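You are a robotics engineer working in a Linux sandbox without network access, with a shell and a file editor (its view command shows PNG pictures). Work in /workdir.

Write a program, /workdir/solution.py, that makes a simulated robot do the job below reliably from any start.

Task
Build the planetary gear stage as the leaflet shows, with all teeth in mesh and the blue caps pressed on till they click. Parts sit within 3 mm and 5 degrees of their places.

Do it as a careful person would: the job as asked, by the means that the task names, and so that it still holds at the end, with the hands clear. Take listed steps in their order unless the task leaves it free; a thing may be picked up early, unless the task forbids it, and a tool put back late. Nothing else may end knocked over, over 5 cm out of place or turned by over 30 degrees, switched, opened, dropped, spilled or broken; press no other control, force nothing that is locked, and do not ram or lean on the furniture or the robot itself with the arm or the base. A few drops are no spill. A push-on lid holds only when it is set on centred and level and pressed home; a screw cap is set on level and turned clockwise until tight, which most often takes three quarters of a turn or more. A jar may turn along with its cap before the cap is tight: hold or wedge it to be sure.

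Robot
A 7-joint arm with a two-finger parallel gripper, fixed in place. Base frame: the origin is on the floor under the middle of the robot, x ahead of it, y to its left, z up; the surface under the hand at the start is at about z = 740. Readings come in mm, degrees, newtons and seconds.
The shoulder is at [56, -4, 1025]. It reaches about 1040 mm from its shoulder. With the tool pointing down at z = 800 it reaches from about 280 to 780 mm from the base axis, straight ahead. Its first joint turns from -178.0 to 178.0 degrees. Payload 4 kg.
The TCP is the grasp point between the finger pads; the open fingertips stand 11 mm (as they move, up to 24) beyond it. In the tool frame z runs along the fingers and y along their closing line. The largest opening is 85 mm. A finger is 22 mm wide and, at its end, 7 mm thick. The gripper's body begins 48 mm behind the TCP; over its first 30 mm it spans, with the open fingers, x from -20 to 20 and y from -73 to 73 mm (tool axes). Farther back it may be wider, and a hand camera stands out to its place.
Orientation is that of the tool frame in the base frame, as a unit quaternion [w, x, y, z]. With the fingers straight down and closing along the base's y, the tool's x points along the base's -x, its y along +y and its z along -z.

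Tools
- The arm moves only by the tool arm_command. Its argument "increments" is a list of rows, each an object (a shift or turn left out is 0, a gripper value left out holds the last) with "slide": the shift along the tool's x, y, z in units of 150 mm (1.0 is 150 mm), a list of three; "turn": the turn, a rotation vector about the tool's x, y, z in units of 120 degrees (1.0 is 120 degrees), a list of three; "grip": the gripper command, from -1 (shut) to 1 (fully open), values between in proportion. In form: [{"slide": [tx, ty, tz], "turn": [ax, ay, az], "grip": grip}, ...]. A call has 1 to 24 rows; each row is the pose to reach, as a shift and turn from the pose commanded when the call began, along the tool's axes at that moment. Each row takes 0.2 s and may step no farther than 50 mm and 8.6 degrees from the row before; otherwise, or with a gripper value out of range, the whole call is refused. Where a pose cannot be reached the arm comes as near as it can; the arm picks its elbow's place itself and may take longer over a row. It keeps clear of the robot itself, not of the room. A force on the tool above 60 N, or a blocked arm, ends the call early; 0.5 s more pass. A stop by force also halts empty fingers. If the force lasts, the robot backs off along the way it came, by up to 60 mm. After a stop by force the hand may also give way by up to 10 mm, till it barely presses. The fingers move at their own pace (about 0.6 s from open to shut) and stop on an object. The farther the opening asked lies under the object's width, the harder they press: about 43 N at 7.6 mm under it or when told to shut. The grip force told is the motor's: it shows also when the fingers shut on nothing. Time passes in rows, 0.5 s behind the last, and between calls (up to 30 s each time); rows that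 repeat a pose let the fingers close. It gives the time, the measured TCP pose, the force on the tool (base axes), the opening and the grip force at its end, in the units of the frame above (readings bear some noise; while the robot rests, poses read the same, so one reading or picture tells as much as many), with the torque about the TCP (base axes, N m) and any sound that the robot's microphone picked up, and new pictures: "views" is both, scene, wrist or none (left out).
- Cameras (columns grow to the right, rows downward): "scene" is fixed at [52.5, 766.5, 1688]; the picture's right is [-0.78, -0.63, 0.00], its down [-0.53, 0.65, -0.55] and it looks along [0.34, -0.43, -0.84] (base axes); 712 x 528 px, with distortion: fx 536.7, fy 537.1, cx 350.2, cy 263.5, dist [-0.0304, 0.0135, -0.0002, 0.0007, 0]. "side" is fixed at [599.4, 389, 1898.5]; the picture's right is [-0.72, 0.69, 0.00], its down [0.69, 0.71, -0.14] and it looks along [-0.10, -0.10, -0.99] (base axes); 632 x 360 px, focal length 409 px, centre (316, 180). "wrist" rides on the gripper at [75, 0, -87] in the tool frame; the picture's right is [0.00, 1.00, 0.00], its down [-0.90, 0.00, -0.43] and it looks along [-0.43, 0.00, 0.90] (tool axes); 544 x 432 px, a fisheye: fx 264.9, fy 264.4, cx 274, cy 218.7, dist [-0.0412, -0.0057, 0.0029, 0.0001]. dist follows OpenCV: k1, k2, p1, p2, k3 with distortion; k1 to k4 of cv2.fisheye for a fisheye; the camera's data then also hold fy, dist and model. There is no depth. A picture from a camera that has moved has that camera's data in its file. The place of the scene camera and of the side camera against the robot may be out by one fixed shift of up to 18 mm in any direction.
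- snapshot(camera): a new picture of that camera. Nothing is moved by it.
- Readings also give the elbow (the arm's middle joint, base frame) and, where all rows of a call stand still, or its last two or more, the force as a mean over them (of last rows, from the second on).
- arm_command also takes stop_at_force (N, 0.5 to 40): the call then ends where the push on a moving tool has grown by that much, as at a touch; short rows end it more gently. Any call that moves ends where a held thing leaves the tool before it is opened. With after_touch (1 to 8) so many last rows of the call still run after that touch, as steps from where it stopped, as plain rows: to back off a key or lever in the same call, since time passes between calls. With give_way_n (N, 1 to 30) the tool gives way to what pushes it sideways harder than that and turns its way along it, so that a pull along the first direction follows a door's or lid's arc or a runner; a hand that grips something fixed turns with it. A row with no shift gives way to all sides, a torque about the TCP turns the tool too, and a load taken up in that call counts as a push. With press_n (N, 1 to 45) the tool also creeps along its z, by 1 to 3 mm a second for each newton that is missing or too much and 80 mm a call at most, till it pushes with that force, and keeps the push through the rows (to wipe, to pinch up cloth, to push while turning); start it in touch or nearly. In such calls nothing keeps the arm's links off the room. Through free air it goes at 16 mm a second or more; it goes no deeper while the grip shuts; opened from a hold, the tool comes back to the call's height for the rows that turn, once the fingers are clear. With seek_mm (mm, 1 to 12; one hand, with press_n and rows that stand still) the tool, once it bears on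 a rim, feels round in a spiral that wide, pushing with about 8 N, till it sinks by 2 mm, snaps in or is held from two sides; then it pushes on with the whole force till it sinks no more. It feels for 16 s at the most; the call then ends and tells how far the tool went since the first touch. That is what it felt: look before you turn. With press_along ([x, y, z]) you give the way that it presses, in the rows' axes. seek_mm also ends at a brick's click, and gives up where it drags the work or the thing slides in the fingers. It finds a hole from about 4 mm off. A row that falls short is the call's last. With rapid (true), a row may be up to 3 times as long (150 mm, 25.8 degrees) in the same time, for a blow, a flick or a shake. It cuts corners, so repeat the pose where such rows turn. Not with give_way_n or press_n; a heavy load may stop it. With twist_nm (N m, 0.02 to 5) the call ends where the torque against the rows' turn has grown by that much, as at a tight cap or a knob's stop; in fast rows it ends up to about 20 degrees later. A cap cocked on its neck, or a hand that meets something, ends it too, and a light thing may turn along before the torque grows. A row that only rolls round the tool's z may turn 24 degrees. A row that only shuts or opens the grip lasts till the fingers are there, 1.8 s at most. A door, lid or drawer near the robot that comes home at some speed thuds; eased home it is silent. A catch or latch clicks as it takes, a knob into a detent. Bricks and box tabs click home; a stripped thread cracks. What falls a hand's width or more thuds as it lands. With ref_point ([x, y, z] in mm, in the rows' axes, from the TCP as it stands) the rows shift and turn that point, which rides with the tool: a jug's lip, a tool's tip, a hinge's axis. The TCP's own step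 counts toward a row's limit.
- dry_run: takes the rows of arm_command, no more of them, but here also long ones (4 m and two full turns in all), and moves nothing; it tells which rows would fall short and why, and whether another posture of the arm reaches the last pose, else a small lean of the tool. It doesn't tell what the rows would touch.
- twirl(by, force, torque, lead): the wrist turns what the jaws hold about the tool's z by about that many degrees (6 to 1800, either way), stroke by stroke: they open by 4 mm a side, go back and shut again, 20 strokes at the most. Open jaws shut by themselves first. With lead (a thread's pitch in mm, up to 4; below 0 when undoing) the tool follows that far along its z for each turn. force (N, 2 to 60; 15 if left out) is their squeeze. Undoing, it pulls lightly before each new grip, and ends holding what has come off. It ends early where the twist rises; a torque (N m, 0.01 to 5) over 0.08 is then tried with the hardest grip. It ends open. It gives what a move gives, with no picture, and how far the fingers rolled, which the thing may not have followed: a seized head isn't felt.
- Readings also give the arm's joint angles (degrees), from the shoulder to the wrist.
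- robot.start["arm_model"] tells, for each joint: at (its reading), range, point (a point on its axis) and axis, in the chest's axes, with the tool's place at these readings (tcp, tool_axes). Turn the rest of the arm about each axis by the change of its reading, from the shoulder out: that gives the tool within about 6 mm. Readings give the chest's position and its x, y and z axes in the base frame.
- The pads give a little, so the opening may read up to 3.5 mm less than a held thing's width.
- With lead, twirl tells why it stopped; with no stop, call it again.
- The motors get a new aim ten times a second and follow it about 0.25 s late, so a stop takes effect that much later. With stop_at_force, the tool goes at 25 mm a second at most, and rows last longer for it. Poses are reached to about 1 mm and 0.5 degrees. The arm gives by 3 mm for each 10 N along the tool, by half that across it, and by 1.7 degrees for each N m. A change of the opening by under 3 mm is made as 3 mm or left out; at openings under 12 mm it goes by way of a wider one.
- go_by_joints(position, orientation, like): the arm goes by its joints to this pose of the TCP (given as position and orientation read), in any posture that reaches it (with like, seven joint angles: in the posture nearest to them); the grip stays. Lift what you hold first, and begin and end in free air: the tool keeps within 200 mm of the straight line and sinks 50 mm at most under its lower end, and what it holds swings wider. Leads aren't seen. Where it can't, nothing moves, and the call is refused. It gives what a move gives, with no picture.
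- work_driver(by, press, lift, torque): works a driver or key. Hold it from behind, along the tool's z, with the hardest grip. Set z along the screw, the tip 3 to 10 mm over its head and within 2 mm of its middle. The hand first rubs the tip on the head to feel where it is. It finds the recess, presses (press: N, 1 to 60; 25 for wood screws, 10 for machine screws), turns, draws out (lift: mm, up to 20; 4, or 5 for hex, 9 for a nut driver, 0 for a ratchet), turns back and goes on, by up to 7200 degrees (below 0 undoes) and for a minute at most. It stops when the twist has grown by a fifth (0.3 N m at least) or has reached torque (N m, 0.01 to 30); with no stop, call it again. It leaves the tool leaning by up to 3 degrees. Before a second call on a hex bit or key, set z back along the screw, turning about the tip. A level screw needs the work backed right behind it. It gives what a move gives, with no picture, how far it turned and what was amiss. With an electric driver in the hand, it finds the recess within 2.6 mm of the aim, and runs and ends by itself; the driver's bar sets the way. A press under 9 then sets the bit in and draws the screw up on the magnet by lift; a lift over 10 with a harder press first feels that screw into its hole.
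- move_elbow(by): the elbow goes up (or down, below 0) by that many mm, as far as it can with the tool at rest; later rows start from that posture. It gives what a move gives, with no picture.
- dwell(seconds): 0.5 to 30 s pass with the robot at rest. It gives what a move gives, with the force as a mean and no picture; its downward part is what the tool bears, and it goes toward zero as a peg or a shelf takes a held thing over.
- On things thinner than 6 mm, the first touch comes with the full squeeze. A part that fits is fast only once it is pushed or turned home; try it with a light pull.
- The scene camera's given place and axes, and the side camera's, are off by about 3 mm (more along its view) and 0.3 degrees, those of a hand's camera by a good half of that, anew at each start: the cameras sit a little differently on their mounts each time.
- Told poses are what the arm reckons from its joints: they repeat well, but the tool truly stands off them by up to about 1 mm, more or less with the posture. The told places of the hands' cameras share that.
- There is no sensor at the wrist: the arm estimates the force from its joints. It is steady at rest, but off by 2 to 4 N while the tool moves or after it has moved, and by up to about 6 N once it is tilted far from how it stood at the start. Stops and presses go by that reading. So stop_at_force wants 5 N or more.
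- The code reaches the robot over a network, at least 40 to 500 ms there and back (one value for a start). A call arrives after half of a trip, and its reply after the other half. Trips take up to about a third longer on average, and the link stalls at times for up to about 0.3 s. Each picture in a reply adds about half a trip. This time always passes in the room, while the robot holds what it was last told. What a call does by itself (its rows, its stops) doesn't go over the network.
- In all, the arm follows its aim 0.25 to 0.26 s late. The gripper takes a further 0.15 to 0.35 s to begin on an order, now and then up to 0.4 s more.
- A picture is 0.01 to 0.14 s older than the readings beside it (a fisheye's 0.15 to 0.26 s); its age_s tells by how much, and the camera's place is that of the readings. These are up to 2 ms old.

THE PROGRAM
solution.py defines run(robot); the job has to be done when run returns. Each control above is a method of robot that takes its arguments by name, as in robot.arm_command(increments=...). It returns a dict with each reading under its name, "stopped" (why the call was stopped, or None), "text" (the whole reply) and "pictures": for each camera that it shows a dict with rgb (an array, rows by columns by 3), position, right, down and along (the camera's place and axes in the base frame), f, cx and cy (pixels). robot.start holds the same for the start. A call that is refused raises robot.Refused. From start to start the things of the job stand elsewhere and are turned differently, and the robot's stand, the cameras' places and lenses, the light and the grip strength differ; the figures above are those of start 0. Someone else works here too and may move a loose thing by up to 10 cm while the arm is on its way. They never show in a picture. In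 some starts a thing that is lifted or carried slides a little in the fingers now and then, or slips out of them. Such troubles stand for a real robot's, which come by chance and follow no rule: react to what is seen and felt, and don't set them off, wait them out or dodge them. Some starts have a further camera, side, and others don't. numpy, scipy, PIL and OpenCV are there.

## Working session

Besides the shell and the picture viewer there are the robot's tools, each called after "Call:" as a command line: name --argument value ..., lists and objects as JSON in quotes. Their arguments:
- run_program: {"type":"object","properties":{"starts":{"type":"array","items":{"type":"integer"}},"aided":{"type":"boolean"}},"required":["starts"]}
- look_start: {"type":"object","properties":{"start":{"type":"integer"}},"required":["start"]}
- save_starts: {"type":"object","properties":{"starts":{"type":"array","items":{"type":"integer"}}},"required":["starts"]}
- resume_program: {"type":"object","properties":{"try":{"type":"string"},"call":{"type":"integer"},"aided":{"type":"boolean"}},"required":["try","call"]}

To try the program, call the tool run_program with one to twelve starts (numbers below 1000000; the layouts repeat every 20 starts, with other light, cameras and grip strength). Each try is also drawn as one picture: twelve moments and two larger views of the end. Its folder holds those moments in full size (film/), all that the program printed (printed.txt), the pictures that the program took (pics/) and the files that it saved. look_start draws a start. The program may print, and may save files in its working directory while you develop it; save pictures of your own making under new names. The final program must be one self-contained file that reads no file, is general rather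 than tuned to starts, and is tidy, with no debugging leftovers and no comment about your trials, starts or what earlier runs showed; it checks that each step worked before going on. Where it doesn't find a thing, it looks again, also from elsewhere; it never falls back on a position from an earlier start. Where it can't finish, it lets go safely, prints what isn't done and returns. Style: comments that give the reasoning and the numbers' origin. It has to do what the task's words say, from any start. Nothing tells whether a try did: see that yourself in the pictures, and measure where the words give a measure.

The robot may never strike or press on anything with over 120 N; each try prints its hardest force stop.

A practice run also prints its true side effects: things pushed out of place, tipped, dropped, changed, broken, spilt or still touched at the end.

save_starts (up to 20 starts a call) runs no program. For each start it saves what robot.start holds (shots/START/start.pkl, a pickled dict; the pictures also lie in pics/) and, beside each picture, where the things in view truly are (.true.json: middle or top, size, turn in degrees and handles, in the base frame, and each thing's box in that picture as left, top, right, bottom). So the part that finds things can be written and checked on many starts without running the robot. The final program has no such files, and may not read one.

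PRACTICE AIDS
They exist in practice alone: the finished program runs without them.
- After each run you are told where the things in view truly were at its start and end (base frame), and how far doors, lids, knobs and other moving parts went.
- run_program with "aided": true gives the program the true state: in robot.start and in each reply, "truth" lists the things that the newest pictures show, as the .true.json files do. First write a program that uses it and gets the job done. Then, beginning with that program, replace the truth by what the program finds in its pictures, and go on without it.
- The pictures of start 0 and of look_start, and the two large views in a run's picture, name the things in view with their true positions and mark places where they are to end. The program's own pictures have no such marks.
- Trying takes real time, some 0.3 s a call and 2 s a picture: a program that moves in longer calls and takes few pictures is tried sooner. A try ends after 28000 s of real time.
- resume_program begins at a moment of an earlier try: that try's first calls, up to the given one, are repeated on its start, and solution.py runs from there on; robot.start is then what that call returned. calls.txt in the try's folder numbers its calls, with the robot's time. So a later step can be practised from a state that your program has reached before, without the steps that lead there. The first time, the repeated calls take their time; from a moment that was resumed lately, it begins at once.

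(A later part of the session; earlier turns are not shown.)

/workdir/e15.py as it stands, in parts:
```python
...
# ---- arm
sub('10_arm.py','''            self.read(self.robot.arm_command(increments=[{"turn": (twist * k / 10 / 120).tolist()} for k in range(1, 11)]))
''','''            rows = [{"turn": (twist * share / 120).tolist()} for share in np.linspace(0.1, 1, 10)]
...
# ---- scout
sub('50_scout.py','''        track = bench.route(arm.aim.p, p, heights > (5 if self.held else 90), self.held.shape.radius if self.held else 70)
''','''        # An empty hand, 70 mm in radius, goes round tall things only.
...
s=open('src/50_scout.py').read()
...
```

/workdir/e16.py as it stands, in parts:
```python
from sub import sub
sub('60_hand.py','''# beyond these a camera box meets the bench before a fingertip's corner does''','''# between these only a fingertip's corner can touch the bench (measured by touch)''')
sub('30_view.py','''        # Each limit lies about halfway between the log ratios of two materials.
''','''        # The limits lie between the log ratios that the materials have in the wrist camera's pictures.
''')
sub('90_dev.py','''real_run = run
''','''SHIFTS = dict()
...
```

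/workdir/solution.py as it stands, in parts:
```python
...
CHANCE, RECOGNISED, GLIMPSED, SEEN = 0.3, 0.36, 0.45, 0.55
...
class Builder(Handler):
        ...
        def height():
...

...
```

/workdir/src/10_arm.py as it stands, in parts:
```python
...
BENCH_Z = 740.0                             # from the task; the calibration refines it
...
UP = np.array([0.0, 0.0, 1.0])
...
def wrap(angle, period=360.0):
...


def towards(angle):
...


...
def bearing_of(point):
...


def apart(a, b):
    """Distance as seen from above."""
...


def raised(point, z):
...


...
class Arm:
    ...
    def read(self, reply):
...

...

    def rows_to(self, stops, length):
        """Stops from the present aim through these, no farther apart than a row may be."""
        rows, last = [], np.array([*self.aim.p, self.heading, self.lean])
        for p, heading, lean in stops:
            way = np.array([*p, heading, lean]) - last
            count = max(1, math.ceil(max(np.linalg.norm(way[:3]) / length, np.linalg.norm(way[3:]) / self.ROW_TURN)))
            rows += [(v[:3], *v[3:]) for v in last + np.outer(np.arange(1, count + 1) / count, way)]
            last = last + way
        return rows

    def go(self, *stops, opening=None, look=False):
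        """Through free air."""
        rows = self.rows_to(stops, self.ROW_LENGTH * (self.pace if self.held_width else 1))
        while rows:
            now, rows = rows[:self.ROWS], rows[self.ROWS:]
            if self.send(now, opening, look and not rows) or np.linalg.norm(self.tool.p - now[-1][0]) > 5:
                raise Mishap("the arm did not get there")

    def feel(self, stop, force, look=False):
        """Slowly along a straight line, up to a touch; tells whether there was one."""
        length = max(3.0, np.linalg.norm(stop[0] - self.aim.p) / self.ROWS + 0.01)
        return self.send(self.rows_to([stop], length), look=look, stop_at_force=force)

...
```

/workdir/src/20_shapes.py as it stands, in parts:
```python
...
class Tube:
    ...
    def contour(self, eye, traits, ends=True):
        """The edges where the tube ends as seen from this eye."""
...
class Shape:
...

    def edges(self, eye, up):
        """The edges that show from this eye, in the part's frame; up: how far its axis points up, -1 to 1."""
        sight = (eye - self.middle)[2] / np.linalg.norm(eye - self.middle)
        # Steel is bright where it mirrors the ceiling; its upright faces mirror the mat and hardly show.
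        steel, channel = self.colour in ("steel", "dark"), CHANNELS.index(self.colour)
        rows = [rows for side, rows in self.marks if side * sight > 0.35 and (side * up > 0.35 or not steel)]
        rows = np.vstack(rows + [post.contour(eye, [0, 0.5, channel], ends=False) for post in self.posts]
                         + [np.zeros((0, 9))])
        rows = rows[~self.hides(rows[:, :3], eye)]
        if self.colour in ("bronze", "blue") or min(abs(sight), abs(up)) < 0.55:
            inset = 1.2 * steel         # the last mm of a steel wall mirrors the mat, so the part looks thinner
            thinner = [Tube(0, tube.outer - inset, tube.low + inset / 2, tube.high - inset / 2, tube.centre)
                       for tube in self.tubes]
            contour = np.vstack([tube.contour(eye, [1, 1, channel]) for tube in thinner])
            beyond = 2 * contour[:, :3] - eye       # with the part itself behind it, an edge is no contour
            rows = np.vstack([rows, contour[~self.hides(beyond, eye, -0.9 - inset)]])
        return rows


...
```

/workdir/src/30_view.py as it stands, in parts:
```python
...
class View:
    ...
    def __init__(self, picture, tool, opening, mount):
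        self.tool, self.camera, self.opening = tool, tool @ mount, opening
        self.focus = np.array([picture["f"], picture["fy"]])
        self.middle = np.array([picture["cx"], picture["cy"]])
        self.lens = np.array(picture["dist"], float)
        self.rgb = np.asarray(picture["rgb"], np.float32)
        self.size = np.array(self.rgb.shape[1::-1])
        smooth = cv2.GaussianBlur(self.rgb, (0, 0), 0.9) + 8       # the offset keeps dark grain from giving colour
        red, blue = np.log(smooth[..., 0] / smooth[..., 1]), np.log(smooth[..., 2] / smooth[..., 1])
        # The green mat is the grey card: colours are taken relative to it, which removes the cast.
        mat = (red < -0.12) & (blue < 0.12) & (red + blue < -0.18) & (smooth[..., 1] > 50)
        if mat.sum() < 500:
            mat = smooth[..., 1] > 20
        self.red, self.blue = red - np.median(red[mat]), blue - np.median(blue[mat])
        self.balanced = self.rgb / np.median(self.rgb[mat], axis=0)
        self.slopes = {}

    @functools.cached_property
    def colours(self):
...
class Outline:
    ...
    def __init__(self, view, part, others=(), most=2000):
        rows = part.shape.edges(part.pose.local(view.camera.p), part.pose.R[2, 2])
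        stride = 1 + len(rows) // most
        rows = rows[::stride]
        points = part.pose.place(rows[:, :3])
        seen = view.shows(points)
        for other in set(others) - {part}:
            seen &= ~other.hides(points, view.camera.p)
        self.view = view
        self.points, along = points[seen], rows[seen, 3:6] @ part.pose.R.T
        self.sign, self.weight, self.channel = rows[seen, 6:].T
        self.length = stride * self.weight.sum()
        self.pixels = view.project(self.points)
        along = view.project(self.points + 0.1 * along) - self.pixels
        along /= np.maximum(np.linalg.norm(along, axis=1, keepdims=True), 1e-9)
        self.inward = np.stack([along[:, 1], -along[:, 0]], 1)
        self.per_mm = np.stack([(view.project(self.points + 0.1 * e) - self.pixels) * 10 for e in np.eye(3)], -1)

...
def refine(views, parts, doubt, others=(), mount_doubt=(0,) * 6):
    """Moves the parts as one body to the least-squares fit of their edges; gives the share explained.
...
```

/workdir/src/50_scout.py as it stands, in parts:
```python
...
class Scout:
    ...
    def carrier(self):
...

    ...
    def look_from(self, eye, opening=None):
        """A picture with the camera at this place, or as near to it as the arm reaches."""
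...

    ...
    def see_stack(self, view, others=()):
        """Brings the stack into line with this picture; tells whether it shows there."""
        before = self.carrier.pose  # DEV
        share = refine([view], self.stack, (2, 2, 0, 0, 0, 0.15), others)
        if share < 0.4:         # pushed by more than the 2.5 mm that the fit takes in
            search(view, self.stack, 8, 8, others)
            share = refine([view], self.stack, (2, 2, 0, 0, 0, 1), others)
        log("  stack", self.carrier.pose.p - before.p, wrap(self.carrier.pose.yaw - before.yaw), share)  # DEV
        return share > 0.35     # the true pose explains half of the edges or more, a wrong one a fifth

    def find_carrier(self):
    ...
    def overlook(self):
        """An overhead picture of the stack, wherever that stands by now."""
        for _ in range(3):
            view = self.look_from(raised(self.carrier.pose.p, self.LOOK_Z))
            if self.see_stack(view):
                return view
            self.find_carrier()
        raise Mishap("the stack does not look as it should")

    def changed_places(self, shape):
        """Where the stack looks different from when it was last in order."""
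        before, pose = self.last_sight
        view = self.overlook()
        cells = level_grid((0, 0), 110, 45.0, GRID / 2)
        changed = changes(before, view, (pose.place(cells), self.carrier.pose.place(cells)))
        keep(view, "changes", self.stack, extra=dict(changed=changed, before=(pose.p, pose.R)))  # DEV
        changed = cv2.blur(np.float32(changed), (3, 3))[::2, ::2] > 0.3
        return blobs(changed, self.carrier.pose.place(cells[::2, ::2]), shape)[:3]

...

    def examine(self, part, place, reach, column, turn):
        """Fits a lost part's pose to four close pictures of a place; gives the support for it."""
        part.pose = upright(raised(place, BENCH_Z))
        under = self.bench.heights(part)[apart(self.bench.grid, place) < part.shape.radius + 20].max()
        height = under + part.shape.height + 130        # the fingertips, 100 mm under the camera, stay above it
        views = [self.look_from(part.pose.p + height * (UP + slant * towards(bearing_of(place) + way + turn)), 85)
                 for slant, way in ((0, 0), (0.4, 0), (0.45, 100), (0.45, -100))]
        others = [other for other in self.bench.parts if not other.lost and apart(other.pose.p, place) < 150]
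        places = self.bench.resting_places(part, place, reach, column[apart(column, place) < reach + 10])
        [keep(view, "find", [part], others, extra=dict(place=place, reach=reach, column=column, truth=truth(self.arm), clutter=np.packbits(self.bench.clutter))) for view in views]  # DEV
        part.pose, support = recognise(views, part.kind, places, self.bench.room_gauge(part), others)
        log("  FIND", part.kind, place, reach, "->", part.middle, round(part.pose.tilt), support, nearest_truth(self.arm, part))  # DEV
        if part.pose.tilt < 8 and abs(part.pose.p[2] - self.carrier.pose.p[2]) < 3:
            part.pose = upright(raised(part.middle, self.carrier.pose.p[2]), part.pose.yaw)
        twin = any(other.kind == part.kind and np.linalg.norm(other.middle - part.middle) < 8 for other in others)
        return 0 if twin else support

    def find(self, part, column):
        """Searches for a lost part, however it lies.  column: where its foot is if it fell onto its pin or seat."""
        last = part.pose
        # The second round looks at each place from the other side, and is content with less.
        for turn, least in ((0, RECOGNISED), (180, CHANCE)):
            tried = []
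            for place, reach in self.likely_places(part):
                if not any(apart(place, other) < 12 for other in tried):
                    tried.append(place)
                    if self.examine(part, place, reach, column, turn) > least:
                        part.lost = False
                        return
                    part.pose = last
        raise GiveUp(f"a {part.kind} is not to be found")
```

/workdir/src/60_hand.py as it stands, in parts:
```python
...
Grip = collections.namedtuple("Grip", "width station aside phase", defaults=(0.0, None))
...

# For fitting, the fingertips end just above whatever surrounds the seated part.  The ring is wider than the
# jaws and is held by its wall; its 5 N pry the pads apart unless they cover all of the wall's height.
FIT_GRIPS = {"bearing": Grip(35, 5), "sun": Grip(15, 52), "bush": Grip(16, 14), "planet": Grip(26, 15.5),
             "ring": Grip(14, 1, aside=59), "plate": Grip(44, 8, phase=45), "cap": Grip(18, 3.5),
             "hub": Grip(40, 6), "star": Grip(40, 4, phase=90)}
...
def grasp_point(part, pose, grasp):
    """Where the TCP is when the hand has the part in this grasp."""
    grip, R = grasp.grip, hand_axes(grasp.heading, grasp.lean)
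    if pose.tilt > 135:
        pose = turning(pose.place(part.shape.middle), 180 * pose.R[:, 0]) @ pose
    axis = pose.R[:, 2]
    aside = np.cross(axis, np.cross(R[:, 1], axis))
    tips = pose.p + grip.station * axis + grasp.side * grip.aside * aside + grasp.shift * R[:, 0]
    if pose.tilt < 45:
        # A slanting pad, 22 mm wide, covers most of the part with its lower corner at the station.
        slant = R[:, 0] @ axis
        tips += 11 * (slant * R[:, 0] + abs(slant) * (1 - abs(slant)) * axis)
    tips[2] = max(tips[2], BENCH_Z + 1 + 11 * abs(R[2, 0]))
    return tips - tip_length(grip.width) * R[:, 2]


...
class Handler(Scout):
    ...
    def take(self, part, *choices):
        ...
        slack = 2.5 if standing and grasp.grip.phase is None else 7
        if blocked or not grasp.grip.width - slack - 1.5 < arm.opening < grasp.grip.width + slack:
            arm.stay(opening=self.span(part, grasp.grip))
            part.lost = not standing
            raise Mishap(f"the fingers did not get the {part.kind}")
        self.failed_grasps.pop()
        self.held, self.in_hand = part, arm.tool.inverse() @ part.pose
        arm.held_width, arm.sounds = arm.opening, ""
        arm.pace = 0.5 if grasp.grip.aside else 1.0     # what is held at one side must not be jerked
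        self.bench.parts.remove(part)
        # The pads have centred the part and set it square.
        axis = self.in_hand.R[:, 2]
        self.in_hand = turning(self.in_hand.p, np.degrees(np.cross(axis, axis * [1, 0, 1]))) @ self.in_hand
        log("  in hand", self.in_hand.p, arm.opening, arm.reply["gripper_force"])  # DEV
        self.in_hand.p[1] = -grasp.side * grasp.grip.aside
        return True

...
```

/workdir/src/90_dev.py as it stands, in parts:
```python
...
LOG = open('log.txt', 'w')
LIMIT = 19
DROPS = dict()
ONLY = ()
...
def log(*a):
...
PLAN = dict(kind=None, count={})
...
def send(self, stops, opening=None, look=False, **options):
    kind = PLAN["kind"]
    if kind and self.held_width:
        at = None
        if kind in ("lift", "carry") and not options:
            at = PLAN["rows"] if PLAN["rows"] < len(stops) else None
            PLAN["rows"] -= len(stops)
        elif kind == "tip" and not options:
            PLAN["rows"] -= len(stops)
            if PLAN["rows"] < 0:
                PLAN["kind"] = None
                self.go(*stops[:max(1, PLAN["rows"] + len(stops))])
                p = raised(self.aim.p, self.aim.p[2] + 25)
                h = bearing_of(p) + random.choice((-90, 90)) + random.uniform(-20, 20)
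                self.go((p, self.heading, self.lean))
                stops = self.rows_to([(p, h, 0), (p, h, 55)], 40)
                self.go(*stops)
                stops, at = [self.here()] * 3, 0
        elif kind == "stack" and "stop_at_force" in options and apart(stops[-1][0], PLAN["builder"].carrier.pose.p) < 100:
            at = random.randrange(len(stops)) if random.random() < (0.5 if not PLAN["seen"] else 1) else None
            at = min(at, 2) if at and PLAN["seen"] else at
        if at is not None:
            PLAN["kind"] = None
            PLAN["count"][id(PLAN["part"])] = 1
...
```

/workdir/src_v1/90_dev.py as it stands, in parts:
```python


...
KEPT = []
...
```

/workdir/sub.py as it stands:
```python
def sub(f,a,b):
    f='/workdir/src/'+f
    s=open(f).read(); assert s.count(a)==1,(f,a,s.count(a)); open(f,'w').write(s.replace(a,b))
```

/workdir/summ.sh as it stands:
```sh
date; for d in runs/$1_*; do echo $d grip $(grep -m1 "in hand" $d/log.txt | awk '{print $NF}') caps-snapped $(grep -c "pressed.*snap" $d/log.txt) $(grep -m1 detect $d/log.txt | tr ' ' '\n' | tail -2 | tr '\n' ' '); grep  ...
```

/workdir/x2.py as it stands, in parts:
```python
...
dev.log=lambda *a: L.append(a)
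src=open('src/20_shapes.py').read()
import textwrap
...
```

```bash
cd /workdir && cat > e17.py <<'E'
from sub import sub
# pace also for turns
sub('10_arm.py','''    def rows_to(self, stops, length):
        """Stops from the present aim through these, no farther apart than a row may be."""''',
'''    def rows_to(self, stops, length, turn):
        """Stops from the present aim through these, no farther apart than this length and turn."""''')
sub('10_arm.py','''np.linalg.norm(way[3:]) / self.ROW_TURN)))''','''np.linalg.norm(way[3:]) / turn)))''')
sub('10_arm.py','''        rows = self.rows_to(stops, self.ROW_LENGTH * (self.pace if self.held_width else 1))
''','''        pace = self.pace if self.held_width else 1
        rows = self.rows_to(stops, pace * self.ROW_LENGTH, pace * self.ROW_TURN)
''')
sub('10_arm.py','''self.rows_to([stop], length), look''','''self.rows_to([stop], length, self.ROW_TURN), look''')
sub('90_dev.py','''(p, h, 55)], 40)''','''(p, h, 55)], 40, 7.5)''')
# ring grip
sub('60_hand.py','''# For fitting, the fingertips end just above whatever surrounds the seated part.  The ring is wider than the
# jaws and is held by its wall; its 5 N pry the pads apart unless they cover all of the wall's height.
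''','''# For fitting, the fingertips end just above whatever surrounds the seated part.  The ring is wider than the
# jaws and is held by its wall.  Its 5 N pry the pads apart unless they cover all of the wall's height, and
# unless the inner pad, three pitches wide, faces a gap, so that both its edges bite on a tooth.
''')
sub('60_hand.py','''Grip(14, 1, aside=59)''','''Grip(14, 0.4, aside=59, phase=0)''')
sub('60_hand.py','''    tips[2] = max(tips[2], BENCH_Z + 1 + 11 * abs(R[2, 0]))
''','''    reserve = 1.0 if pose.tilt > 1 else 0.0     # the height of a part that lies is less sure
    tips[2] = max(tips[2], BENCH_Z + reserve + 11 * abs(R[2, 0]))
''')
sub('60_hand.py','''arm.pace = 0.5 if''','''arm.pace = 0.3 if''')
# stack hidden
sub('50_scout.py','''        before = self.carrier.pose  # DEV
        share = refine([view], self.stack, (2, 2, 0, 0, 0, 0.15), others)
''','''        poses = [part.pose for part in self.stack]
        share = refine([view], self.stack, (2, 2, 0, 0, 0, 0.15), others)
''')
sub('50_scout.py','''        log("  stack", self.carrier.pose.p - before.p, wrap(self.carrier.pose.yaw - before.yaw), share)  # DEV
        return share > 0.35     # the true pose explains half of the edges or more, a wrong one a fifth
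''','''        log("  stack", self.carrier.pose.p - poses[0].p, wrap(self.carrier.pose.yaw - poses[0].yaw), share)  # DEV
        if share > 0.35:        # the true pose explains half of the edges or more, a wrong one a fifth
            return True
        for part, pose in zip(self.stack, poses):
            part.pose = pose
        return False
''')
sub('50_scout.py','''        view = self.overlook()
        cells = level_grid''','''        view = self.look_from(raised(self.carrier.pose.p, self.LOOK_Z))
        self.see_stack(view)        # this may fail: a fallen plate hides most of it
        cells = level_grid''')
# steel on steel
sub('20_shapes.py','''    def edges(self, eye, up):
        """The edges that show from this eye, in the part's frame; up: how far its axis points up, -1 to 1."""''',
'''    def edges(self, eye, up, on_steel):
        """The edges that show from this eye, in the part's frame; up: how far its axis points up, -1 to 1."""''')
sub('20_shapes.py','''            inset = 1.2 * steel         # the last mm of a steel wall mirrors the mat, so the part looks thinner
''','''            # On the mat the last mm of a steel wall mirrors it, so the part looks thinner.
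            # On other steel the wall may be the brighter or the darker of the two.
            inset, sign = (0, 1) if not steel else (0, 0) if on_steel else (1.2, 1)
''')
sub('20_shapes.py','''tube.contour(eye, [1, 1, channel])''','''tube.contour(eye, [sign, 1, channel])''')
sub('30_view.py','''part.pose.R[2, 2])
''','''part.pose.R[2, 2], view.on_steel)
''')
sub('30_view.py','''        self.slopes = {}
''','''        self.slopes = {}
        self.on_steel = False       # whether the part looked for is taken to have steel behind it, not the mat
''')
sub('50_scout.py','''    def examine(self, part, place, reach, column, turn):
        """Fits a lost part's pose to four close pictures of a place; gives the support for it."""''',
'''    def examine(self, part, place, reach, column, again):
        """Fits a lost part's pose to four close pictures of a place; tells whether it is there.

        A second look is taken from the other side, and is content with less.
        """''')
sub('50_scout.py','''        views = [self.look_from(part.pose.p + height * (UP + slant * towards(bearing_of(place) + way + turn)), 85)
                 for slant, way in ((0, 0), (0.4, 0), (0.45, 100), (0.45, -100))]
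''','''        side = bearing_of(place) + 180 * again
        views = [self.look_from(part.pose.p + height * (UP + slant * towards(side + way)), opening=85)
                 for slant, way in ((0, 0), (0.4, 0), (0.45, 100), (0.45, -100))]
        least = CHANCE if again else RECOGNISED
        if again and apart(place, self.carrier.pose.p) < self.carrier.shape.radius:
            least = GLIMPSED        # edges that may have either sign agree by chance more often
            for view in views:
                view.on_steel = True
''')
sub('50_scout.py','''        return 0 if twin else support
''','''        return support > least and not twin
''')
sub('50_scout.py','''        # The second round looks at each place from the other side, and is content with less.
        for turn, least in ((0, RECOGNISED), (180, CHANCE)):
''','''        for again in (False, True):
''')
sub('50_scout.py','''column, turn) > least:''','''column, again):''')
E
python e17.py && cat src/*.py | sed 's/^DROPS = dict()/DROPS = dict(carry=0.55, stack=0.15)/; s/^LIMIT = 19/LIMIT = 2/' > solution.py; python -c "import ast;ast.parse(open('solution.py').read())" && grep -n "^DROPS\|^ONLY\|^LIMIT" solution.py
```

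```text
1741:LIMIT = 2
1742:DROPS = dict(carry=0.55, stack=0.15)
1743:ONLY = ()
```

Call:
run_program --starts '[30]' --aided true

```text
start 30: the program ran to its end; ended at 241 s after 66 calls; force stops 0; side effects: none; picture: runs/042_start30/film.png
truly, at the start (base frame, mm): planet carrier middle [372.0, 473.0, 773.0], turned 95.0 degrees; sealed bearing middle [210.0, 357.0, 745.0], turned -105.0 degrees; sealed bearing middle [557.0, -40.0, 745.0], turned -116.0 degrees; sun gear middle [427.0, 256.0, 778.0], turned 65.0 degrees; bronze planet bush middle [654.0, 361.0, 755.0], turned -127.0 degrees; planet gear middle [19.0, 528.0, 752.0], turned 163.0 degrees; bronze planet bush middle [417.0, 190.0, 755.0], turned -61.0 degrees; planet gear middle [253.0, 821.0, 752.0], turned -31.0 degrees; bronze planet bush middle [517.0, 47.0, 755.0], turned -108.0 degrees; planet gear middle [119.0, 771.0, 752.0], turned -176.0 degrees; bronze planet bush middle [410.0, 94.0, 755.0], turned 108.0 degrees; planet gear middle [-74.0, 736.0, 752.0], turned -48.0 degrees; ring gear middle [231.0, 619.0, 748.0], turned -41.0 degrees; carrier plate middle [125.0, 421.0, 749.0], turned -13.0 degrees; coupling hub middle [271.0, 325.0, 754.0], turned 49.0 degrees; red coupling star middle [604.0, 65.0, 746.0], turned -39.0 degrees
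truly, at the end (base frame, mm): planet carrier middle [372.0, 473.0, 773.0], turned 95.0 degrees; sealed bearing middle [372.0, 473.0, 760.0], turned -119.0 degrees; sealed bearing middle [557.0, -40.0, 745.0], turned -116.0 degrees; sun gear middle [372.0, 472.0, 792.0], turned 82.0 degrees; bronze planet bush middle [654.0, 361.0, 755.0], turned -127.0 degrees; planet gear middle [19.0, 528.0, 752.0], turned 163.0 degrees; bronze planet bush middle [417.0, 190.0, 755.0], turned -61.0 degrees; planet gear middle [253.0, 821.0, 752.0], turned -31.0 degrees; bronze planet bush middle [517.0, 47.0, 755.0], turned -108.0 degrees; planet gear middle [119.0, 771.0, 752.0], turned -176.0 degrees; bronze planet bush middle [410.0, 94.0, 755.0], turned 108.0 degrees; planet gear middle [-74.0, 736.0, 752.0], turned -48.0 degrees; ring gear middle [231.0, 619.0, 748.0], turned -41.0 degrees; carrier plate middle [125.0, 421.0, 749.0], turned -13.0 degrees; coupling hub middle [271.0, 325.0, 754.0], turned 49.0 degrees; red coupling star middle [604.0, 65.0, 746.0], turned -39.0 degrees
  forced drop stack
  forced drop carry
The gear stage is built.
```

```bash
cd /workdir && bash summ.sh 042; sed -n '/== sun/,$p' runs/042_start30/log.txt | grep -v finalist | cut -c1-150 | tail -32
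```

```text
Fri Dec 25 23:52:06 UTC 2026
runs/042_start30 grip 22.6 caps-snapped 0 cap:0.82 ring:0.78
  FORCED DROP stack bearing [ 0.43 -0.36 54.46] None
  FIND bearing [370.75 471.46 785.04] 19.39 -> [371.38 472.9  759.05] 1 0.86 TRUE off [-0.62 -0.1  -0.95] tilt 0
  FORCED DROP carry sun [  36.1  -135.12  125.56] None
  FIND sun [426.12 257.9  760.  ] 20.57 -> [425.7  262.   777.82] 0 0.95 TRUE off [-0.3  -0.   -0.18] tilt 0
== sun None 140.2
  joints [43.5, 34.9, -5.1, 95.0, 3.9, 50.3, -3.1]
  stack [-0.03 -0.06 -0.  ] 0.05 0.86
  grasp sun range 446 tilt 0 room 42.7 turn 0 lean 0 shift 0 (15, 52)
  see [0.96 0.81 0.04] 1.52 0.99 0.98
  grasp sun range 447 tilt 0 room 43.6 turn 0 lean 0 shift 0 (15, 52)
  see [-0.09  0.07 -0.1 ] 0.11 0.85 0.93
  in hand [ 0.36  0.33 75.86] 14.4 22.6
  FORCED DROP carry sun [  36.1  -135.12  125.56] None
  MISHAP forced drop carry stopped in row 5: the held thing left the tool; the commanded pose is now the measured one 162.7
  joints [41.2, 34.6, -4.4, 94.1, 3.3, 51.2, -5.0]
  FIND sun [426.12 257.9  760.  ] 20.57 -> [425.7  262.   777.82] 0 0.95 TRUE off [-0.3  -0.   -0.18] tilt 0
  stack [ 0.44  0.03 -0.  ] -0.03 0.91
  grasp sun range 450 tilt 0 room 48.2 turn 0 lean 0 shift 0 (15, 52)
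  see [-0.14  0.17 -0.  ] -0.16 0.98 1.0
  grasp sun range 450 tilt 0 room 48.4 turn 0 lean 0 shift 0 (15, 52)
  see [-0.04  0.07 -0.78] 0.03 0.87 0.95
  in hand [ 0.24 -0.12 76.04] 14.4 22.2
  held [ 0.02  0.06 -0.1 ] [-0.01  0.    0.48] 0 0 0.45 0.63 [0.45 0.42 0.26 0.06 0.03 0.11 0.12 0.1 ] TRUE off [-0.99 -0.17 -0.34] tilt 0
  sunk 0
  stack [-0.51 -0.    0.  ] -0.03 0.84
    call pres20 [0.69 0.83 2.62] [-1.6 -2.9 16.8]  
    call pres5 [-0.2 -0.6  0.3] [1.  1.7 2.4]  
  pressed [ 0.49  0.23 -0.08] []
  stack [-0.15 -0.2  -0.  ] -0.03 0.82
  seated [ 0.43  0.4   0.31  0.17  0.02  0.02  0.02 -0.02 -0.08] 13.95 TRUE off [-0.54  1.01 -0.46] tilt 0
  joints [53.6, 43.8, -5.5, 75.1, 4.3, 61.2, -9.6]
cpu 120.22
```

```bash
cd /workdir && python - <<'E'
from sub import sub
sub('90_dev.py','''        elif kind == "tip" and not options:''','''        elif kind == "over" and not options:
            D = 70 + 9 * PLAN["rows"]
            at = next((k for k, s in enumerate(stops) if k > 2 and apart(s[0], PLAN["builder"].carrier.pose.p) < D), None)
            at = at if apart(stops[-1][0], PLAN["builder"].carrier.pose.p) < 70 else None
        elif kind == "tip" and not options:''')
E
cat src/*.py | sed 's/^DROPS = dict()/DROPS = dict(over=0.6)/' > solution.py; python -c "import ast;ast.parse(open('solution.py').read())" && grep -n "^DROPS\|^ONLY\|^LIMIT" solution.py
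```

```text
1741:LIMIT = 19
1742:DROPS = dict(over=0.6)
1743:ONLY = ()
```

Call:
run_program --starts '[37,38]' --aided true

```text
start 37: the program ran to its end; ended at 754 s after 229 calls; force stops 0; side effects: none; picture: runs/043_start37/film.png
truly, at the start (base frame, mm): planet carrier middle [468.0, 338.0, 773.0], turned 118.0 degrees; sealed bearing middle [277.0, 342.0, 745.0], turned 161.0 degrees; sealed bearing middle [518.0, 94.0, 745.0], turned -136.0 degrees; sun gear middle [398.0, 216.0, 778.0], turned -37.0 degrees; bronze planet bush middle [753.0, 398.0, 755.0], turned 91.0 degrees; planet gear middle [241.0, 553.0, 752.0], turned 149.0 degrees; bronze planet bush middle [624.0, 19.0, 755.0], turned 150.0 degrees; planet gear middle [239.0, 429.0, 752.0], turned -51.0 degrees; bronze planet bush middle [673.0, -78.0, 755.0], turned 43.0 degrees; planet gear middle [139.0, 585.0, 752.0], turned -57.0 degrees; bronze planet bush middle [630.0, 394.0, 755.0], turned -48.0 degrees; planet gear middle [154.0, 710.0, 752.0], turned 99.0 degrees; ring gear middle [375.0, 518.0, 748.0], turned -43.0 degrees; carrier plate middle [272.0, 687.0, 749.0], turned -38.0 degrees; coupling hub middle [585.0, 107.0, 754.0], turned -124.0 degrees; red coupling star middle [569.0, 237.0, 746.0], turned -21.0 degrees
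truly, at the end (base frame, mm): planet carrier middle [468.0, 338.0, 773.0], turned 118.0 degrees; sealed bearing middle [468.0, 338.0, 760.0], turned -166.0 degrees; sealed bearing middle [518.0, 94.0, 745.0], turned -136.0 degrees; sun gear middle [468.0, 338.0, 792.0], turned 3.0 degrees; bronze planet bush middle [550.0, 362.0, 755.0], turned 4.0 degrees; planet gear middle [241.0, 553.0, 752.0], turned 149.0 degrees; bronze planet bush middle [624.0, 19.0, 755.0], turned 150.0 degrees; planet gear middle [239.0, 429.0, 752.0], turned -51.0 degrees; bronze planet bush middle [673.0, -78.0, 755.0], turned 43.0 degrees; planet gear middle [139.0, 585.0, 752.0], turned -57.0 degrees; bronze planet bush middle [59.0, 640.0, 755.0], turned -15.0 degrees; planet gear middle [154.0, 710.0, 752.0], turned 99.0 degrees; ring gear middle [375.0, 518.0, 748.0], turned -43.0 degrees; carrier plate middle [272.0, 687.0, 749.0], turned -38.0 degrees; coupling hub middle [585.0, 107.0, 754.0], turned -124.0 degrees; red coupling star middle [569.0, 237.0, 746.0], turned -21.0 degrees
  the bearing is not where it was
  forced drop over
  forced drop over
  the part slipped
  the part slipped
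  the part slipped
  the fingers did not get the bush
  the arm did not get there
  the part slipped
  the part slipped
  the part slipped
  the part slipped
  forced drop over
Stopped because too many attempts. Not fitted: bush, bush, bush, bush, planet, planet, planet, planet, ring, plate, cap, cap, cap, cap, bearing, hub, star.

start 38: the program ran to its end; ended at 3880 s after 830 calls; force stops 0; side effects: none; picture: runs/043_start38/film.png
truly, at the start (base frame, mm): planet carrier middle [610.0, 115.0, 773.0], turned -92.0 degrees; sealed bearing middle [531.0, -11.0, 745.0], turned -85.0 degrees; sealed bearing middle [452.0, 39.0, 745.0], turned 120.0 degrees; sun gear middle [750.0, -146.0, 778.0], turned -96.0 degrees; bronze planet bush middle [505.0, -63.0, 755.0], turned -71.0 degrees; planet gear middle [495.0, 579.0, 752.0], turned -72.0 degrees; bronze planet bush middle [605.0, -236.0, 755.0], turned -133.0 degrees; planet gear middle [456.0, 275.0, 752.0], turned 29.0 degrees; bronze planet bush middle [432.0, 139.0, 755.0], turned -59.0 degrees; planet gear middle [492.0, 147.0, 752.0], turned 94.0 degrees; bronze planet bush middle [752.0, -87.0, 755.0], turned -15.0 degrees; planet gear middle [688.0, 480.0, 752.0], turned -109.0 degrees; ring gear middle [640.0, 303.0, 748.0], turned 128.0 degrees; carrier plate middle [453.0, 390.0, 749.0], turned 9.0 degrees; coupling hub middle [739.0, 31.0, 754.0], turned 106.0 degrees; red coupling star middle [656.0, -176.0, 746.0], turned 36.0 degrees
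truly, at the end (base frame, mm): planet carrier middle [608.0, 114.0, 773.0], turned -93.0 degrees; sealed bearing middle [609.0, 114.0, 760.0], turned -32.0 degrees; sealed bearing middle [452.0, 39.0, 745.0], turned 120.0 degrees; sun gear middle [609.0, 114.0, 792.0], turned 51.0 degrees; bronze planet bush middle [610.0, 149.0, 775.0], turned 24.0 degrees; planet gear middle [391.0, -228.0, 762.0], turned 64.0 degrees; bronze planet bush middle [607.0, 79.0, 775.0], turned 102.0 degrees; planet gear middle [611.0, 149.0, 778.0], turned 90.0 degrees; bronze planet bush middle [643.0, 112.0, 775.0], turned -79.0 degrees; planet gear middle [643.0, 113.0, 778.0], turned 69.0 degrees; bronze planet bush middle [573.0, 116.0, 775.0], turned -93.0 degrees; planet gear middle [574.0, 117.0, 778.0], turned 67.0 degrees; ring gear middle [640.0, 303.0, 748.0], turned 128.0 degrees; carrier plate middle [453.0, 390.0, 749.0], turned 9.0 degrees; coupling hub middle [739.0, 31.0, 754.0], turned 106.0 degrees; red coupling star middle [656.0, -176.0, 746.0], turned 36.0 degrees
  forced drop over
  the part slipped
  forced drop over
  forced drop over
  forced drop over
  forced drop over
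  the fingers did not get the planet
  forced drop over
  forced drop over
  the fingers did not get the planet
  the fingers did not get the planet
  the fingers did not get the planet
  the fingers did not get the planet
  the fingers did not get the planet
  the fingers did not get the planet
  the fingers did not get the planet
  the fingers did not get the planet
  the fingers did not get the planet
  the fingers did not get the planet
  the fingers did not get the planet
  the fingers did not get the planet
Stopped because too many attempts. Not fitted: planet, ring, plate, cap, cap, cap, cap, bearing, hub, star.
```

```bash
cd /workdir && bash summ.sh 043
```

```text
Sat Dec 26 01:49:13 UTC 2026
runs/043_start37 grip 20.6 caps-snapped 0 cap:0.76 ring:0.70
  MISHAP the bearing is not where it was None 111.5
  FIND bearing [298.02 290.13 745.5 ] 20.87 -> [298.44 290.65 745.12] 0 0.97 TRUE off [ 0.44 -0.35  0.12] tilt 0
  FORCED DROP over bearing [-32.   -14.09 117.57] thud
  FIND bearing [368.42 302.3  745.5 ] 21.12 -> [369.52 301.98 745.41] 0 0.98 TRUE off [-0.48 -0.02  0.41] tilt 0
  FORCED DROP over bush [ 30.28  16.23 118.97] None
  FIND bush [568.58 361.18 755.25] 17.59 -> [571.61 361.68 749.64] 97 0.83 TRUE off [-0.39  0.68 -0.36] tilt 97
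  grasp bush range 618 tilt 97 room 13.9 turn -57 lean -5 shift 0 (16, 17)
  MISHAP the part slipped stopped in row 4: the held thing left the tool; the commanded pose is now the measured one 312.0
  FIND bush [568.27 363.8  755.25] 17.45 -> [570.33 363.49 749.85] 97 0.84 TRUE off [ 0.33  0.49 -0.15] tilt 97
  grasp bush range 618 tilt 97 room 13.2 turn -55 lean -5 shift 0 (16, 17)
  MISHAP the part slipped stopped in row 5: the held thing left the tool; the commanded pose is now the measured one 350.4
  FIND bush [567.36 366.46 755.25] 17.55 -> [568.64 366.07 750.28] 97 0.84 TRUE off [-0.36  0.07  0.28] tilt 97
  grasp bush range 619 tilt 97 room 10.9 turn -60 lean -5 shift 0 (16, 17)
  MISHAP the part slipped stopped in row 5: the held thing left the tool; the commanded pose is now the measured one 389.4
  FIND bush [565.99 366.35 755.25] 17.59 -> [567.55 365.61 749.9 ] 97 0.83 TRUE off [-0.45  0.61 -0.1 ] tilt 97
  grasp bush range 617 tilt 97 room 10.2 turn -58 lean -5 shift 0 (16, 17)
  MISHAP the fingers did not get the bush None 429.1
  MISHAP the arm did not get there None 430.1
  FIND bush [569.68 377.65 755.25] 17.26 -> [570.78 377.75 749.94] 97 0.79 TRUE off [-0.22  0.75 -0.06] tilt 97
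  grasp bush range 627 tilt 97 room 15.5 turn -59 lean -5 shift 0 (16, 17)
  MISHAP the part slipped stopped in row 7: the held thing left the tool; the commanded pose is now the measured one 467.0
  FIND bush [568.57 376.1  755.25] 17.45 -> [569.59 376.03 749.83] 97 0.83 TRUE off [-0.41  0.03 -0.17] tilt 97
  grasp bush range 625 tilt 97 room 14.7 turn -56 lean -5 shift 0 (16, 17)
  MISHAP the part slipped stopped in row 4: the held thing left the tool; the commanded pose is now the measured one 506.3
  FIND bush [565.24 374.2  755.25] 17.59 -> [567.03 374.16 750.01] 97 0.83 TRUE off [0.03 0.16 0.01] tilt 97
  grasp bush range 621 tilt 97 room 12.3 turn -54 lean -5 shift 0 (16, 17)
  MISHAP the part slipped stopped in row 7: the held thing left the tool; the commanded pose is now the measured one 544.9
  FIND bush [567.2  373.19 755.25] 17.55 -> [569.12 373.02 750.25] 97 0.84 TRUE off [0.12 0.02 0.25] tilt 97
  grasp bush range 622 tilt 97 room 14.6 turn -51 lean -5 shift 0 (16, 17)
  MISHAP the part slipped stopped in row 4: the held thing left the tool; the commanded pose is now the measured one 582.7
  FIND bush [566.64 376.35 755.25] 17.5 -> [568.1  376.74 749.4 ] 97 0.82 TRUE off [ 0.1  -0.26  0.4 ] tilt 97
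  grasp bush range 623 tilt 97 room 14.2 turn -53 lean -5 shift 0 (16, 17)
  SET DOWN bush [ 33.17 639.44 775.44] turn -90 lean 2 False
  FIND bush [ 31.69 639.59 755.25] 17.22 -> [ 33.56 639.9  749.02] 97 0.75 TRUE off [-0.44 -0.1   0.02] tilt 97
  grasp bush range 641 tilt 97 room 16.2 turn 89 lean 55 shift 0 (16, 17)
  FORCED DROP over bush [ 30.32  15.67 118.77] None
runs/043_start38 grip 20.2 caps-snapped 0 planet:0.80 ring:0.80
  FORCED DROP over bearing [-35.52 -53.03 117.74] None
  FIND bearing [541.72   5.17 745.5 ] 21.02 -> [542.14   5.6  745.  ] 0 0.98 TRUE off [ 0.14 -0.4  -0.  ] tilt 0
  MISHAP the part slipped stopped in row 4: the held thing left the tool; the commanded pose is now the measured one 221.4
  FIND sun [ 753.82 -143.49  760.  ] 20.47 -> [ 751.68 -146.8   777.78] 0 0.9 TRUE off [ 0.68 -0.8  -0.22] tilt 0
  FORCED DROP over sun [  0.12   0.43 159.64] None
  FIND sun [513.72  38.38 760.  ] 22.61 -> [507.54  33.57 752.67] 101 0.51 TRUE off [ 0.54 -1.43 -1.33] tilt 102
  grasp sun range 482 tilt 101 room 7.5 turn -154 lean -40 shift 0 (15, 48)
  FORCED DROP over bush [-62.85 -65.63  99.94] None
  FIND bush [544.77  33.35 755.25] 16.18 -> [544.53  32.41 755.02] 0 0.95 TRUE off [ 0.53 -0.59  0.02] tilt 0
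  FORCED DROP over bush [ -1.35 -35.48 119.14] None
  FIND bush [586.51 -15.74 755.25] 16.92 -> [586.68 -17.2  755.16] 0 0.95 TRUE off [ 0.68 -1.2   0.16] tilt 0
  FORCED DROP over planet [ -2.49  10.82 148.34] None
  FIND planet [482.91 158.75 752.  ] 23.46 -> [486.99 156.87 752.52] 180 0.99 TRUE off [ 0.99 -0.13  0.52] tilt 180
  grasp planet range 455 tilt 180 room 17.8 turn -1 lean 40 shift 0 (26, 15.5)
  MISHAP the fingers did not get the planet None 772.8
  FIND planet [487.4  156.63 752.  ] 23.1 -> [487.21 156.63 752.25] 180 0.99 TRUE off [ 1.21 -0.37  0.25] tilt 180
  grasp planet range 455 tilt 180 room 12.9 turn 24 lean 40 shift 0 (44, 2)
  SET DOWN planet [459.61 130.07 770.66] turn -88 lean -50 False
  FIND planet [455.03 141.24 752.  ] 20.67 -> [453.65 143.93 763.65] 90 0.38 TRUE off [-0.35 -0.07  1.65] tilt 90
  grasp planet range 419 tilt 90 room 15.8 turn 91 lean -40 shift 0 (44, 7)
  FORCED DROP over planet [-90.85  43.5   90.94] None
  FIND planet [504.05 185.32 752.  ] 22.77 -> [503.85 185.31 751.74] 0 0.94 TRUE off [ 0.85 -0.69 -0.26] tilt 0
  FORCED DROP over planet [ -1.14 -35.12 147.74] None
  FIND planet [609.85  79.27 806.26] 20 -> [630.29  77.39 781.12] 104 0.18 TRUE off [-14.71 -36.61   3.12] tilt 0
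  FIND planet [660.8  -70.31 752.  ] 33.36 -> [680.55 -80.82 753.4 ] 106 0.33 TRUE off [  35.55 -194.82  -24.6 ] tilt 0
  FIND planet [ 839.86 -125.09  752.  ] 22.56 -> [ 841.07 -100.28  890.13] 104 0.18 TRUE off [ 196.07 -214.28  112.13] tilt 0
  FIND planet [609.85  79.27 806.26] 20 -> [591.63  86.71 809.7 ] 70 0.46 TRUE off [ 16.63 -30.29  31.7 ] tilt 0
  grasp planet range 542 tilt 70 room 3.5 turn 71 lean 55 shift 0 (44, 7)
  MISHAP the fingers did not get the planet None 1420.8
  FIND planet [593.28  97.83 805.51] 20 -> [579.16  95.67 811.16] 96 0.1 TRUE off [  5.16 -20.33  33.16] tilt 0
  FIND planet [660.19 -70.68 752.  ] 33.66 -> [678.66 -80.9  758.68] 107 0.32 TRUE off [  35.66 -193.9   -19.32] tilt 0
  FIND planet [ 845.89 -126.12  752.  ] 23.07 -> [ 849.09 -101.85  912.89] 73 0.16 TRUE off [ 206.09 -214.85  134.89] tilt 0
  FIND planet [593.28  97.83 805.51] 20 -> [583.21  83.34 780.73] 107 0.47 TRUE off [  9.21 -32.66   2.73] tilt 0
  grasp planet range 520 tilt 107 room 2.8 turn 36 lean 0 shift -6 (44, 7)
  MISHAP the fingers did not get the planet None 1628.1
  FIND planet [574.95  75.38 784.26] 20 -> [577.47  72.88 778.9 ] 99 0.16 TRUE off [  3.47 -44.12   0.9 ] tilt 0
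  FIND planet [659.65 -69.81 752.  ] 33.57 -> [676.78 -53.54 755.46] 72 0.34 TRUE off [  33.78 -166.54  -22.54] tilt 0
  FIND planet [ 839.67 -124.6   752.  ] 22.58 -> [ 841.08 -100.17  890.39] 105 0.17 TRUE off [ 198.08 -213.17  112.39] tilt 0
  FIND planet [574.95  75.38 784.26] 20 -> [583.31  80.16 780.91] 97 0.41 TRUE off [  9.31 -36.84   2.91] tilt 0
  FIND planet [659.8  -71.27 752.  ] 33.78 -> [641.27 -81.04 755.83] 106 0.36 TRUE off [  -1.73 -194.04  -22.17] tilt 0
  grasp planet range 576 tilt 106 room 3.2 turn 9 lean 0 shift 0 (44, 7)
  MISHAP the fingers did not get the planet None 1879.4
  FIND planet [629.73 -81.31 759.12] 20 -> [643.24 -84.81 753.6 ] 104 0.31 TRUE off [   0.24 -197.81  -24.4 ] tilt 0
  FIND planet [661.26 -68.91 752.  ] 32.42 -> [679.22 -58.47 756.9 ] 107 0.33 TRUE off [  36.22 -171.47  -21.1 ] tilt 0
  FIND planet [ 845.37 -125.89  752.  ] 23.57 -> [ 852.5  -107.41  933.99] 91 0.21 TRUE off [ 209.5  -220.41  155.99] tilt 0
  FIND planet [629.73 -81.31 759.12] 20 -> [641.67 -69.47 761.61] 97 0.35 TRUE off [  -1.33 -182.47  -16.39] tilt 0
  grasp planet range 574 tilt 97 room 8.3 turn 7 lean 0 shift 0 (44, 7)
  MISHAP the fingers did not get the planet None 2084.0
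  FIND planet [629.76 -69.58 763.12] 20 -> [643.18 -85.14 752.98] 98 0.33 TRUE off [   0.18 -198.14  -25.02] tilt 0
  FIND planet [661.58 -69.8  752.  ] 32.38 -> [679.39 -79.77 756.15] 106 0.35 TRUE off [  36.39 -192.77  -21.85] tilt 0
  FIND planet [ 840.38 -125.31  752.  ] 22.47 -> [ 853.81 -105.83  920.93] 83 0.16 TRUE off [ 210.81 -218.83  142.93] tilt 0
  FIND planet [629.76 -69.58 763.12] 20 -> [641.3  -58.8  758.59] 96 0.38 TRUE off [  -1.7  -171.8   -19.41] tilt 0
  grasp planet range 572 tilt 96 room 5.1 turn 6 lean 0 shift 0 (44, 7)
  MISHAP the fingers did not get the planet None 2294.6
  FIND planet [629.35 -58.73 759.74] 20 -> [640.55 -58.29 757.48] 92 0.33 TRUE off [  -2.45 -171.29  -20.52] tilt 0
  FIND planet [661.18 -69.37 752.  ] 32.44 -> [679.12 -58.54 757.07] 107 0.33 TRUE off [  36.12 -171.54  -20.93] tilt 0
  FIND planet [ 839.48 -125.14  752.  ] 22.61 -> [ 841.06 -100.61  890.47] 105 0.16 TRUE off [ 198.06 -213.61  112.47] tilt 0
  FIND planet [629.35 -58.73 759.74] 20 -> [640.67 -58.18 758.15] 95 0.38 TRUE off [  -2.33 -171.18  -19.85] tilt 0
  grasp planet range 572 tilt 95 room 1.7 turn 5 lean -15 shift 0 (44, 7)
  MISHAP the fingers did not get the planet None 2498.6
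  FIND planet [628.71 -58.04 759.13] 20 -> [644.04 -58.01 756.32] 106 0.3 TRUE off [   1.04 -171.01  -21.68] tilt 0
  FIND planet [660.11 -69.64 752.  ] 32.53 -> [678.46 -79.09 758.83] 107 0.32 TRUE off [  35.46 -192.09  -19.17] tilt 0
  FIND planet [ 840.72 -125.24  752.  ] 22.44 -> [ 858.28 -109.65  920.3 ] 89 0.22 TRUE off [ 215.28 -222.65  142.3 ] tilt 0
  FIND planet [628.71 -58.04 759.13] 20 -> [640.74 -58.29 759.11] 94 0.37 TRUE off [  -2.26 -171.29  -18.89] tilt 0
  grasp planet range 572 tilt 94 room 5.5 turn 5 lean 0 shift -6 (44, 7)
  MISHAP the fingers did not get the planet None 2684.3
  FIND planet [628.77 -58.19 760.04] 20 -> [639.9  -58.32 757.62] 91 0.33 TRUE off [  -3.1  -171.32  -20.38] tilt 0
  FIND planet [660.91 -68.87 752.  ] 32.53 -> [678.77 -58.7  757.85] 107 0.32 TRUE off [  35.77 -171.7   -20.15] tilt 0
  FIND planet [ 845.43 -125.99  752.  ] 23.02 -> [ 848.76 -101.12  910.84] 74 0.16 TRUE off [ 205.76 -214.12  132.84] tilt 0
  FIND planet [628.77 -58.19 760.04] 20 -> [640.73 -58.21 759.38] 95 0.37 TRUE off [  -2.27 -171.21  -18.62] tilt 0
  grasp planet range 572 tilt 95 room 1.4 turn 5 lean -15 shift 6 (44, 7)
  MISHAP the fingers did not get the planet None 2880.3
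  FIND planet [628.78 -58.06 760.43] 20 -> [641.15 -73.21 753.35] 102 0.32 TRUE off [  -1.85 -186.21  -24.65] tilt 0
  FIND planet [659.1  -85.39 752.  ] 32.41 -> [675.56 -93.78 762.02] 108 0.32 TRUE off [  32.56 -206.78  -15.98] tilt 0
  FIND planet [ 655.94 -115.73  752.  ] 21.06 -> [ 669.13 -104.33  756.77] 92 0.35 TRUE off [  26.13 -217.33  -21.23] tilt 0
  FIND planet [ 846.04 -125.93  752.  ] 23.46 -> [ 852.22 -108.08  934.3 ] 89 0.2 TRUE off [ 209.22 -221.08  156.3 ] tilt 0
  FIND planet [628.78 -58.06 760.43] 20 -> [638.56 -75.68 754.65] 94 0.39 TRUE off [  -4.44 -188.68  -23.35] tilt 0
  grasp planet range 572 tilt 94 room 1.1 turn 8 lean 0 shift 0 (44, 7)
  MISHAP the fingers did not get the planet None 3136.6
  FIND planet [626.59 -75.74 755.55] 20 -> [638.4  -73.81 758.37] 92 0.33 TRUE off [  -4.6  -186.81  -19.63] tilt 0
  FIND planet [658.62 -84.   752.  ] 32.44 -> [676.59 -94.27 757.98] 107 0.32 TRUE off [  33.59 -207.27  -20.02] tilt 0
  FIND planet [ 661.52 -114.7   752.  ] 19.75 -> [ 669.24 -104.72  756.18] 92 0.34 TRUE off [  26.24 -217.72  -21.82] tilt 0
  FIND planet [ 845.91 -125.87  752.  ] 23.51 -> [ 851.42 -102.67  904.22] 110 0.17 TRUE off [ 208.42 -215.67  126.22] tilt 0
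  FIND planet [626.59 -75.74 755.55] 20 -> [639.09 -73.6  757.97] 95 0.39 TRUE off [  -3.91 -186.6   -20.03] tilt 0
  grasp planet range 572 tilt 95 room 2.5 turn 8 lean -10 shift 0 (44, 7)
  MISHAP the fingers did not get the planet None 3391.8
  FIND planet [627.13 -73.66 758.91] 20 -> [637.89 -75.4  753.12] 91 0.35 TRUE off [  -5.11 -188.4   -24.88] tilt 0
  FIND planet [658.29 -84.88 752.  ] 32.44 -> [675.73 -94.   761.07] 108 0.32 TRUE off [  32.73 -207.    -16.93] tilt 0
  FIND planet [ 654.76 -115.39  752.  ] 21.06 -> [ 668.79 -103.91  757.11] 92 0.34 TRUE off [  25.79 -216.91  -20.89] tilt 0
  FIND planet [ 844.68 -125.91  752.  ] 22.96 -> [ 852.04 -107.92  934.6 ] 90 0.19 TRUE off [ 209.04 -220.92  156.6 ] tilt 0
  FIND planet [627.13 -73.66 758.91] 20 -> [639.05 -73.6  757.66] 96 0.38 TRUE off [  -3.95 -186.6   -20.34] tilt 0
  grasp planet range 572 tilt 96 room 2.5 turn 7 lean 15 shift 0 (44, 7)
  MISHAP the fingers did not get the planet None 3640.6
  FIND planet [627.11 -73.59 758.83] 20 -> [641.86 -73.2  754.74] 103 0.31 TRUE off [  -1.14 -186.2   -23.26] tilt 0
  FIND planet [659.42 -84.51 752.  ] 32.53 -> [676.93 -94.34 758.14] 107 0.32 TRUE off [  33.93 -207.34  -19.86] tilt 0
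  FIND planet [ 655.46 -115.88  752.  ] 21.15 -> [ 669.46 -104.18  756.24] 91 0.35 TRUE off [  26.46 -217.18  -21.76] tilt 0
  FIND planet [ 845.39 -125.93  752.  ] 23.33 -> [ 852.31 -107.89  934.18] 90 0.19 TRUE off [ 209.31 -220.89  156.18] tilt 0
  FIND planet [627.11 -73.59 758.83] 20 -> [639.35 -77.13 755.19] 95 0.38 TRUE off [  -3.65 -190.13  -22.81] tilt 0
  grasp planet range 573 tilt 95 room 1.2 turn 9 lean 5 shift 0 (44, 7)
  MISHAP the fingers did not get the planet None 3877.8
```

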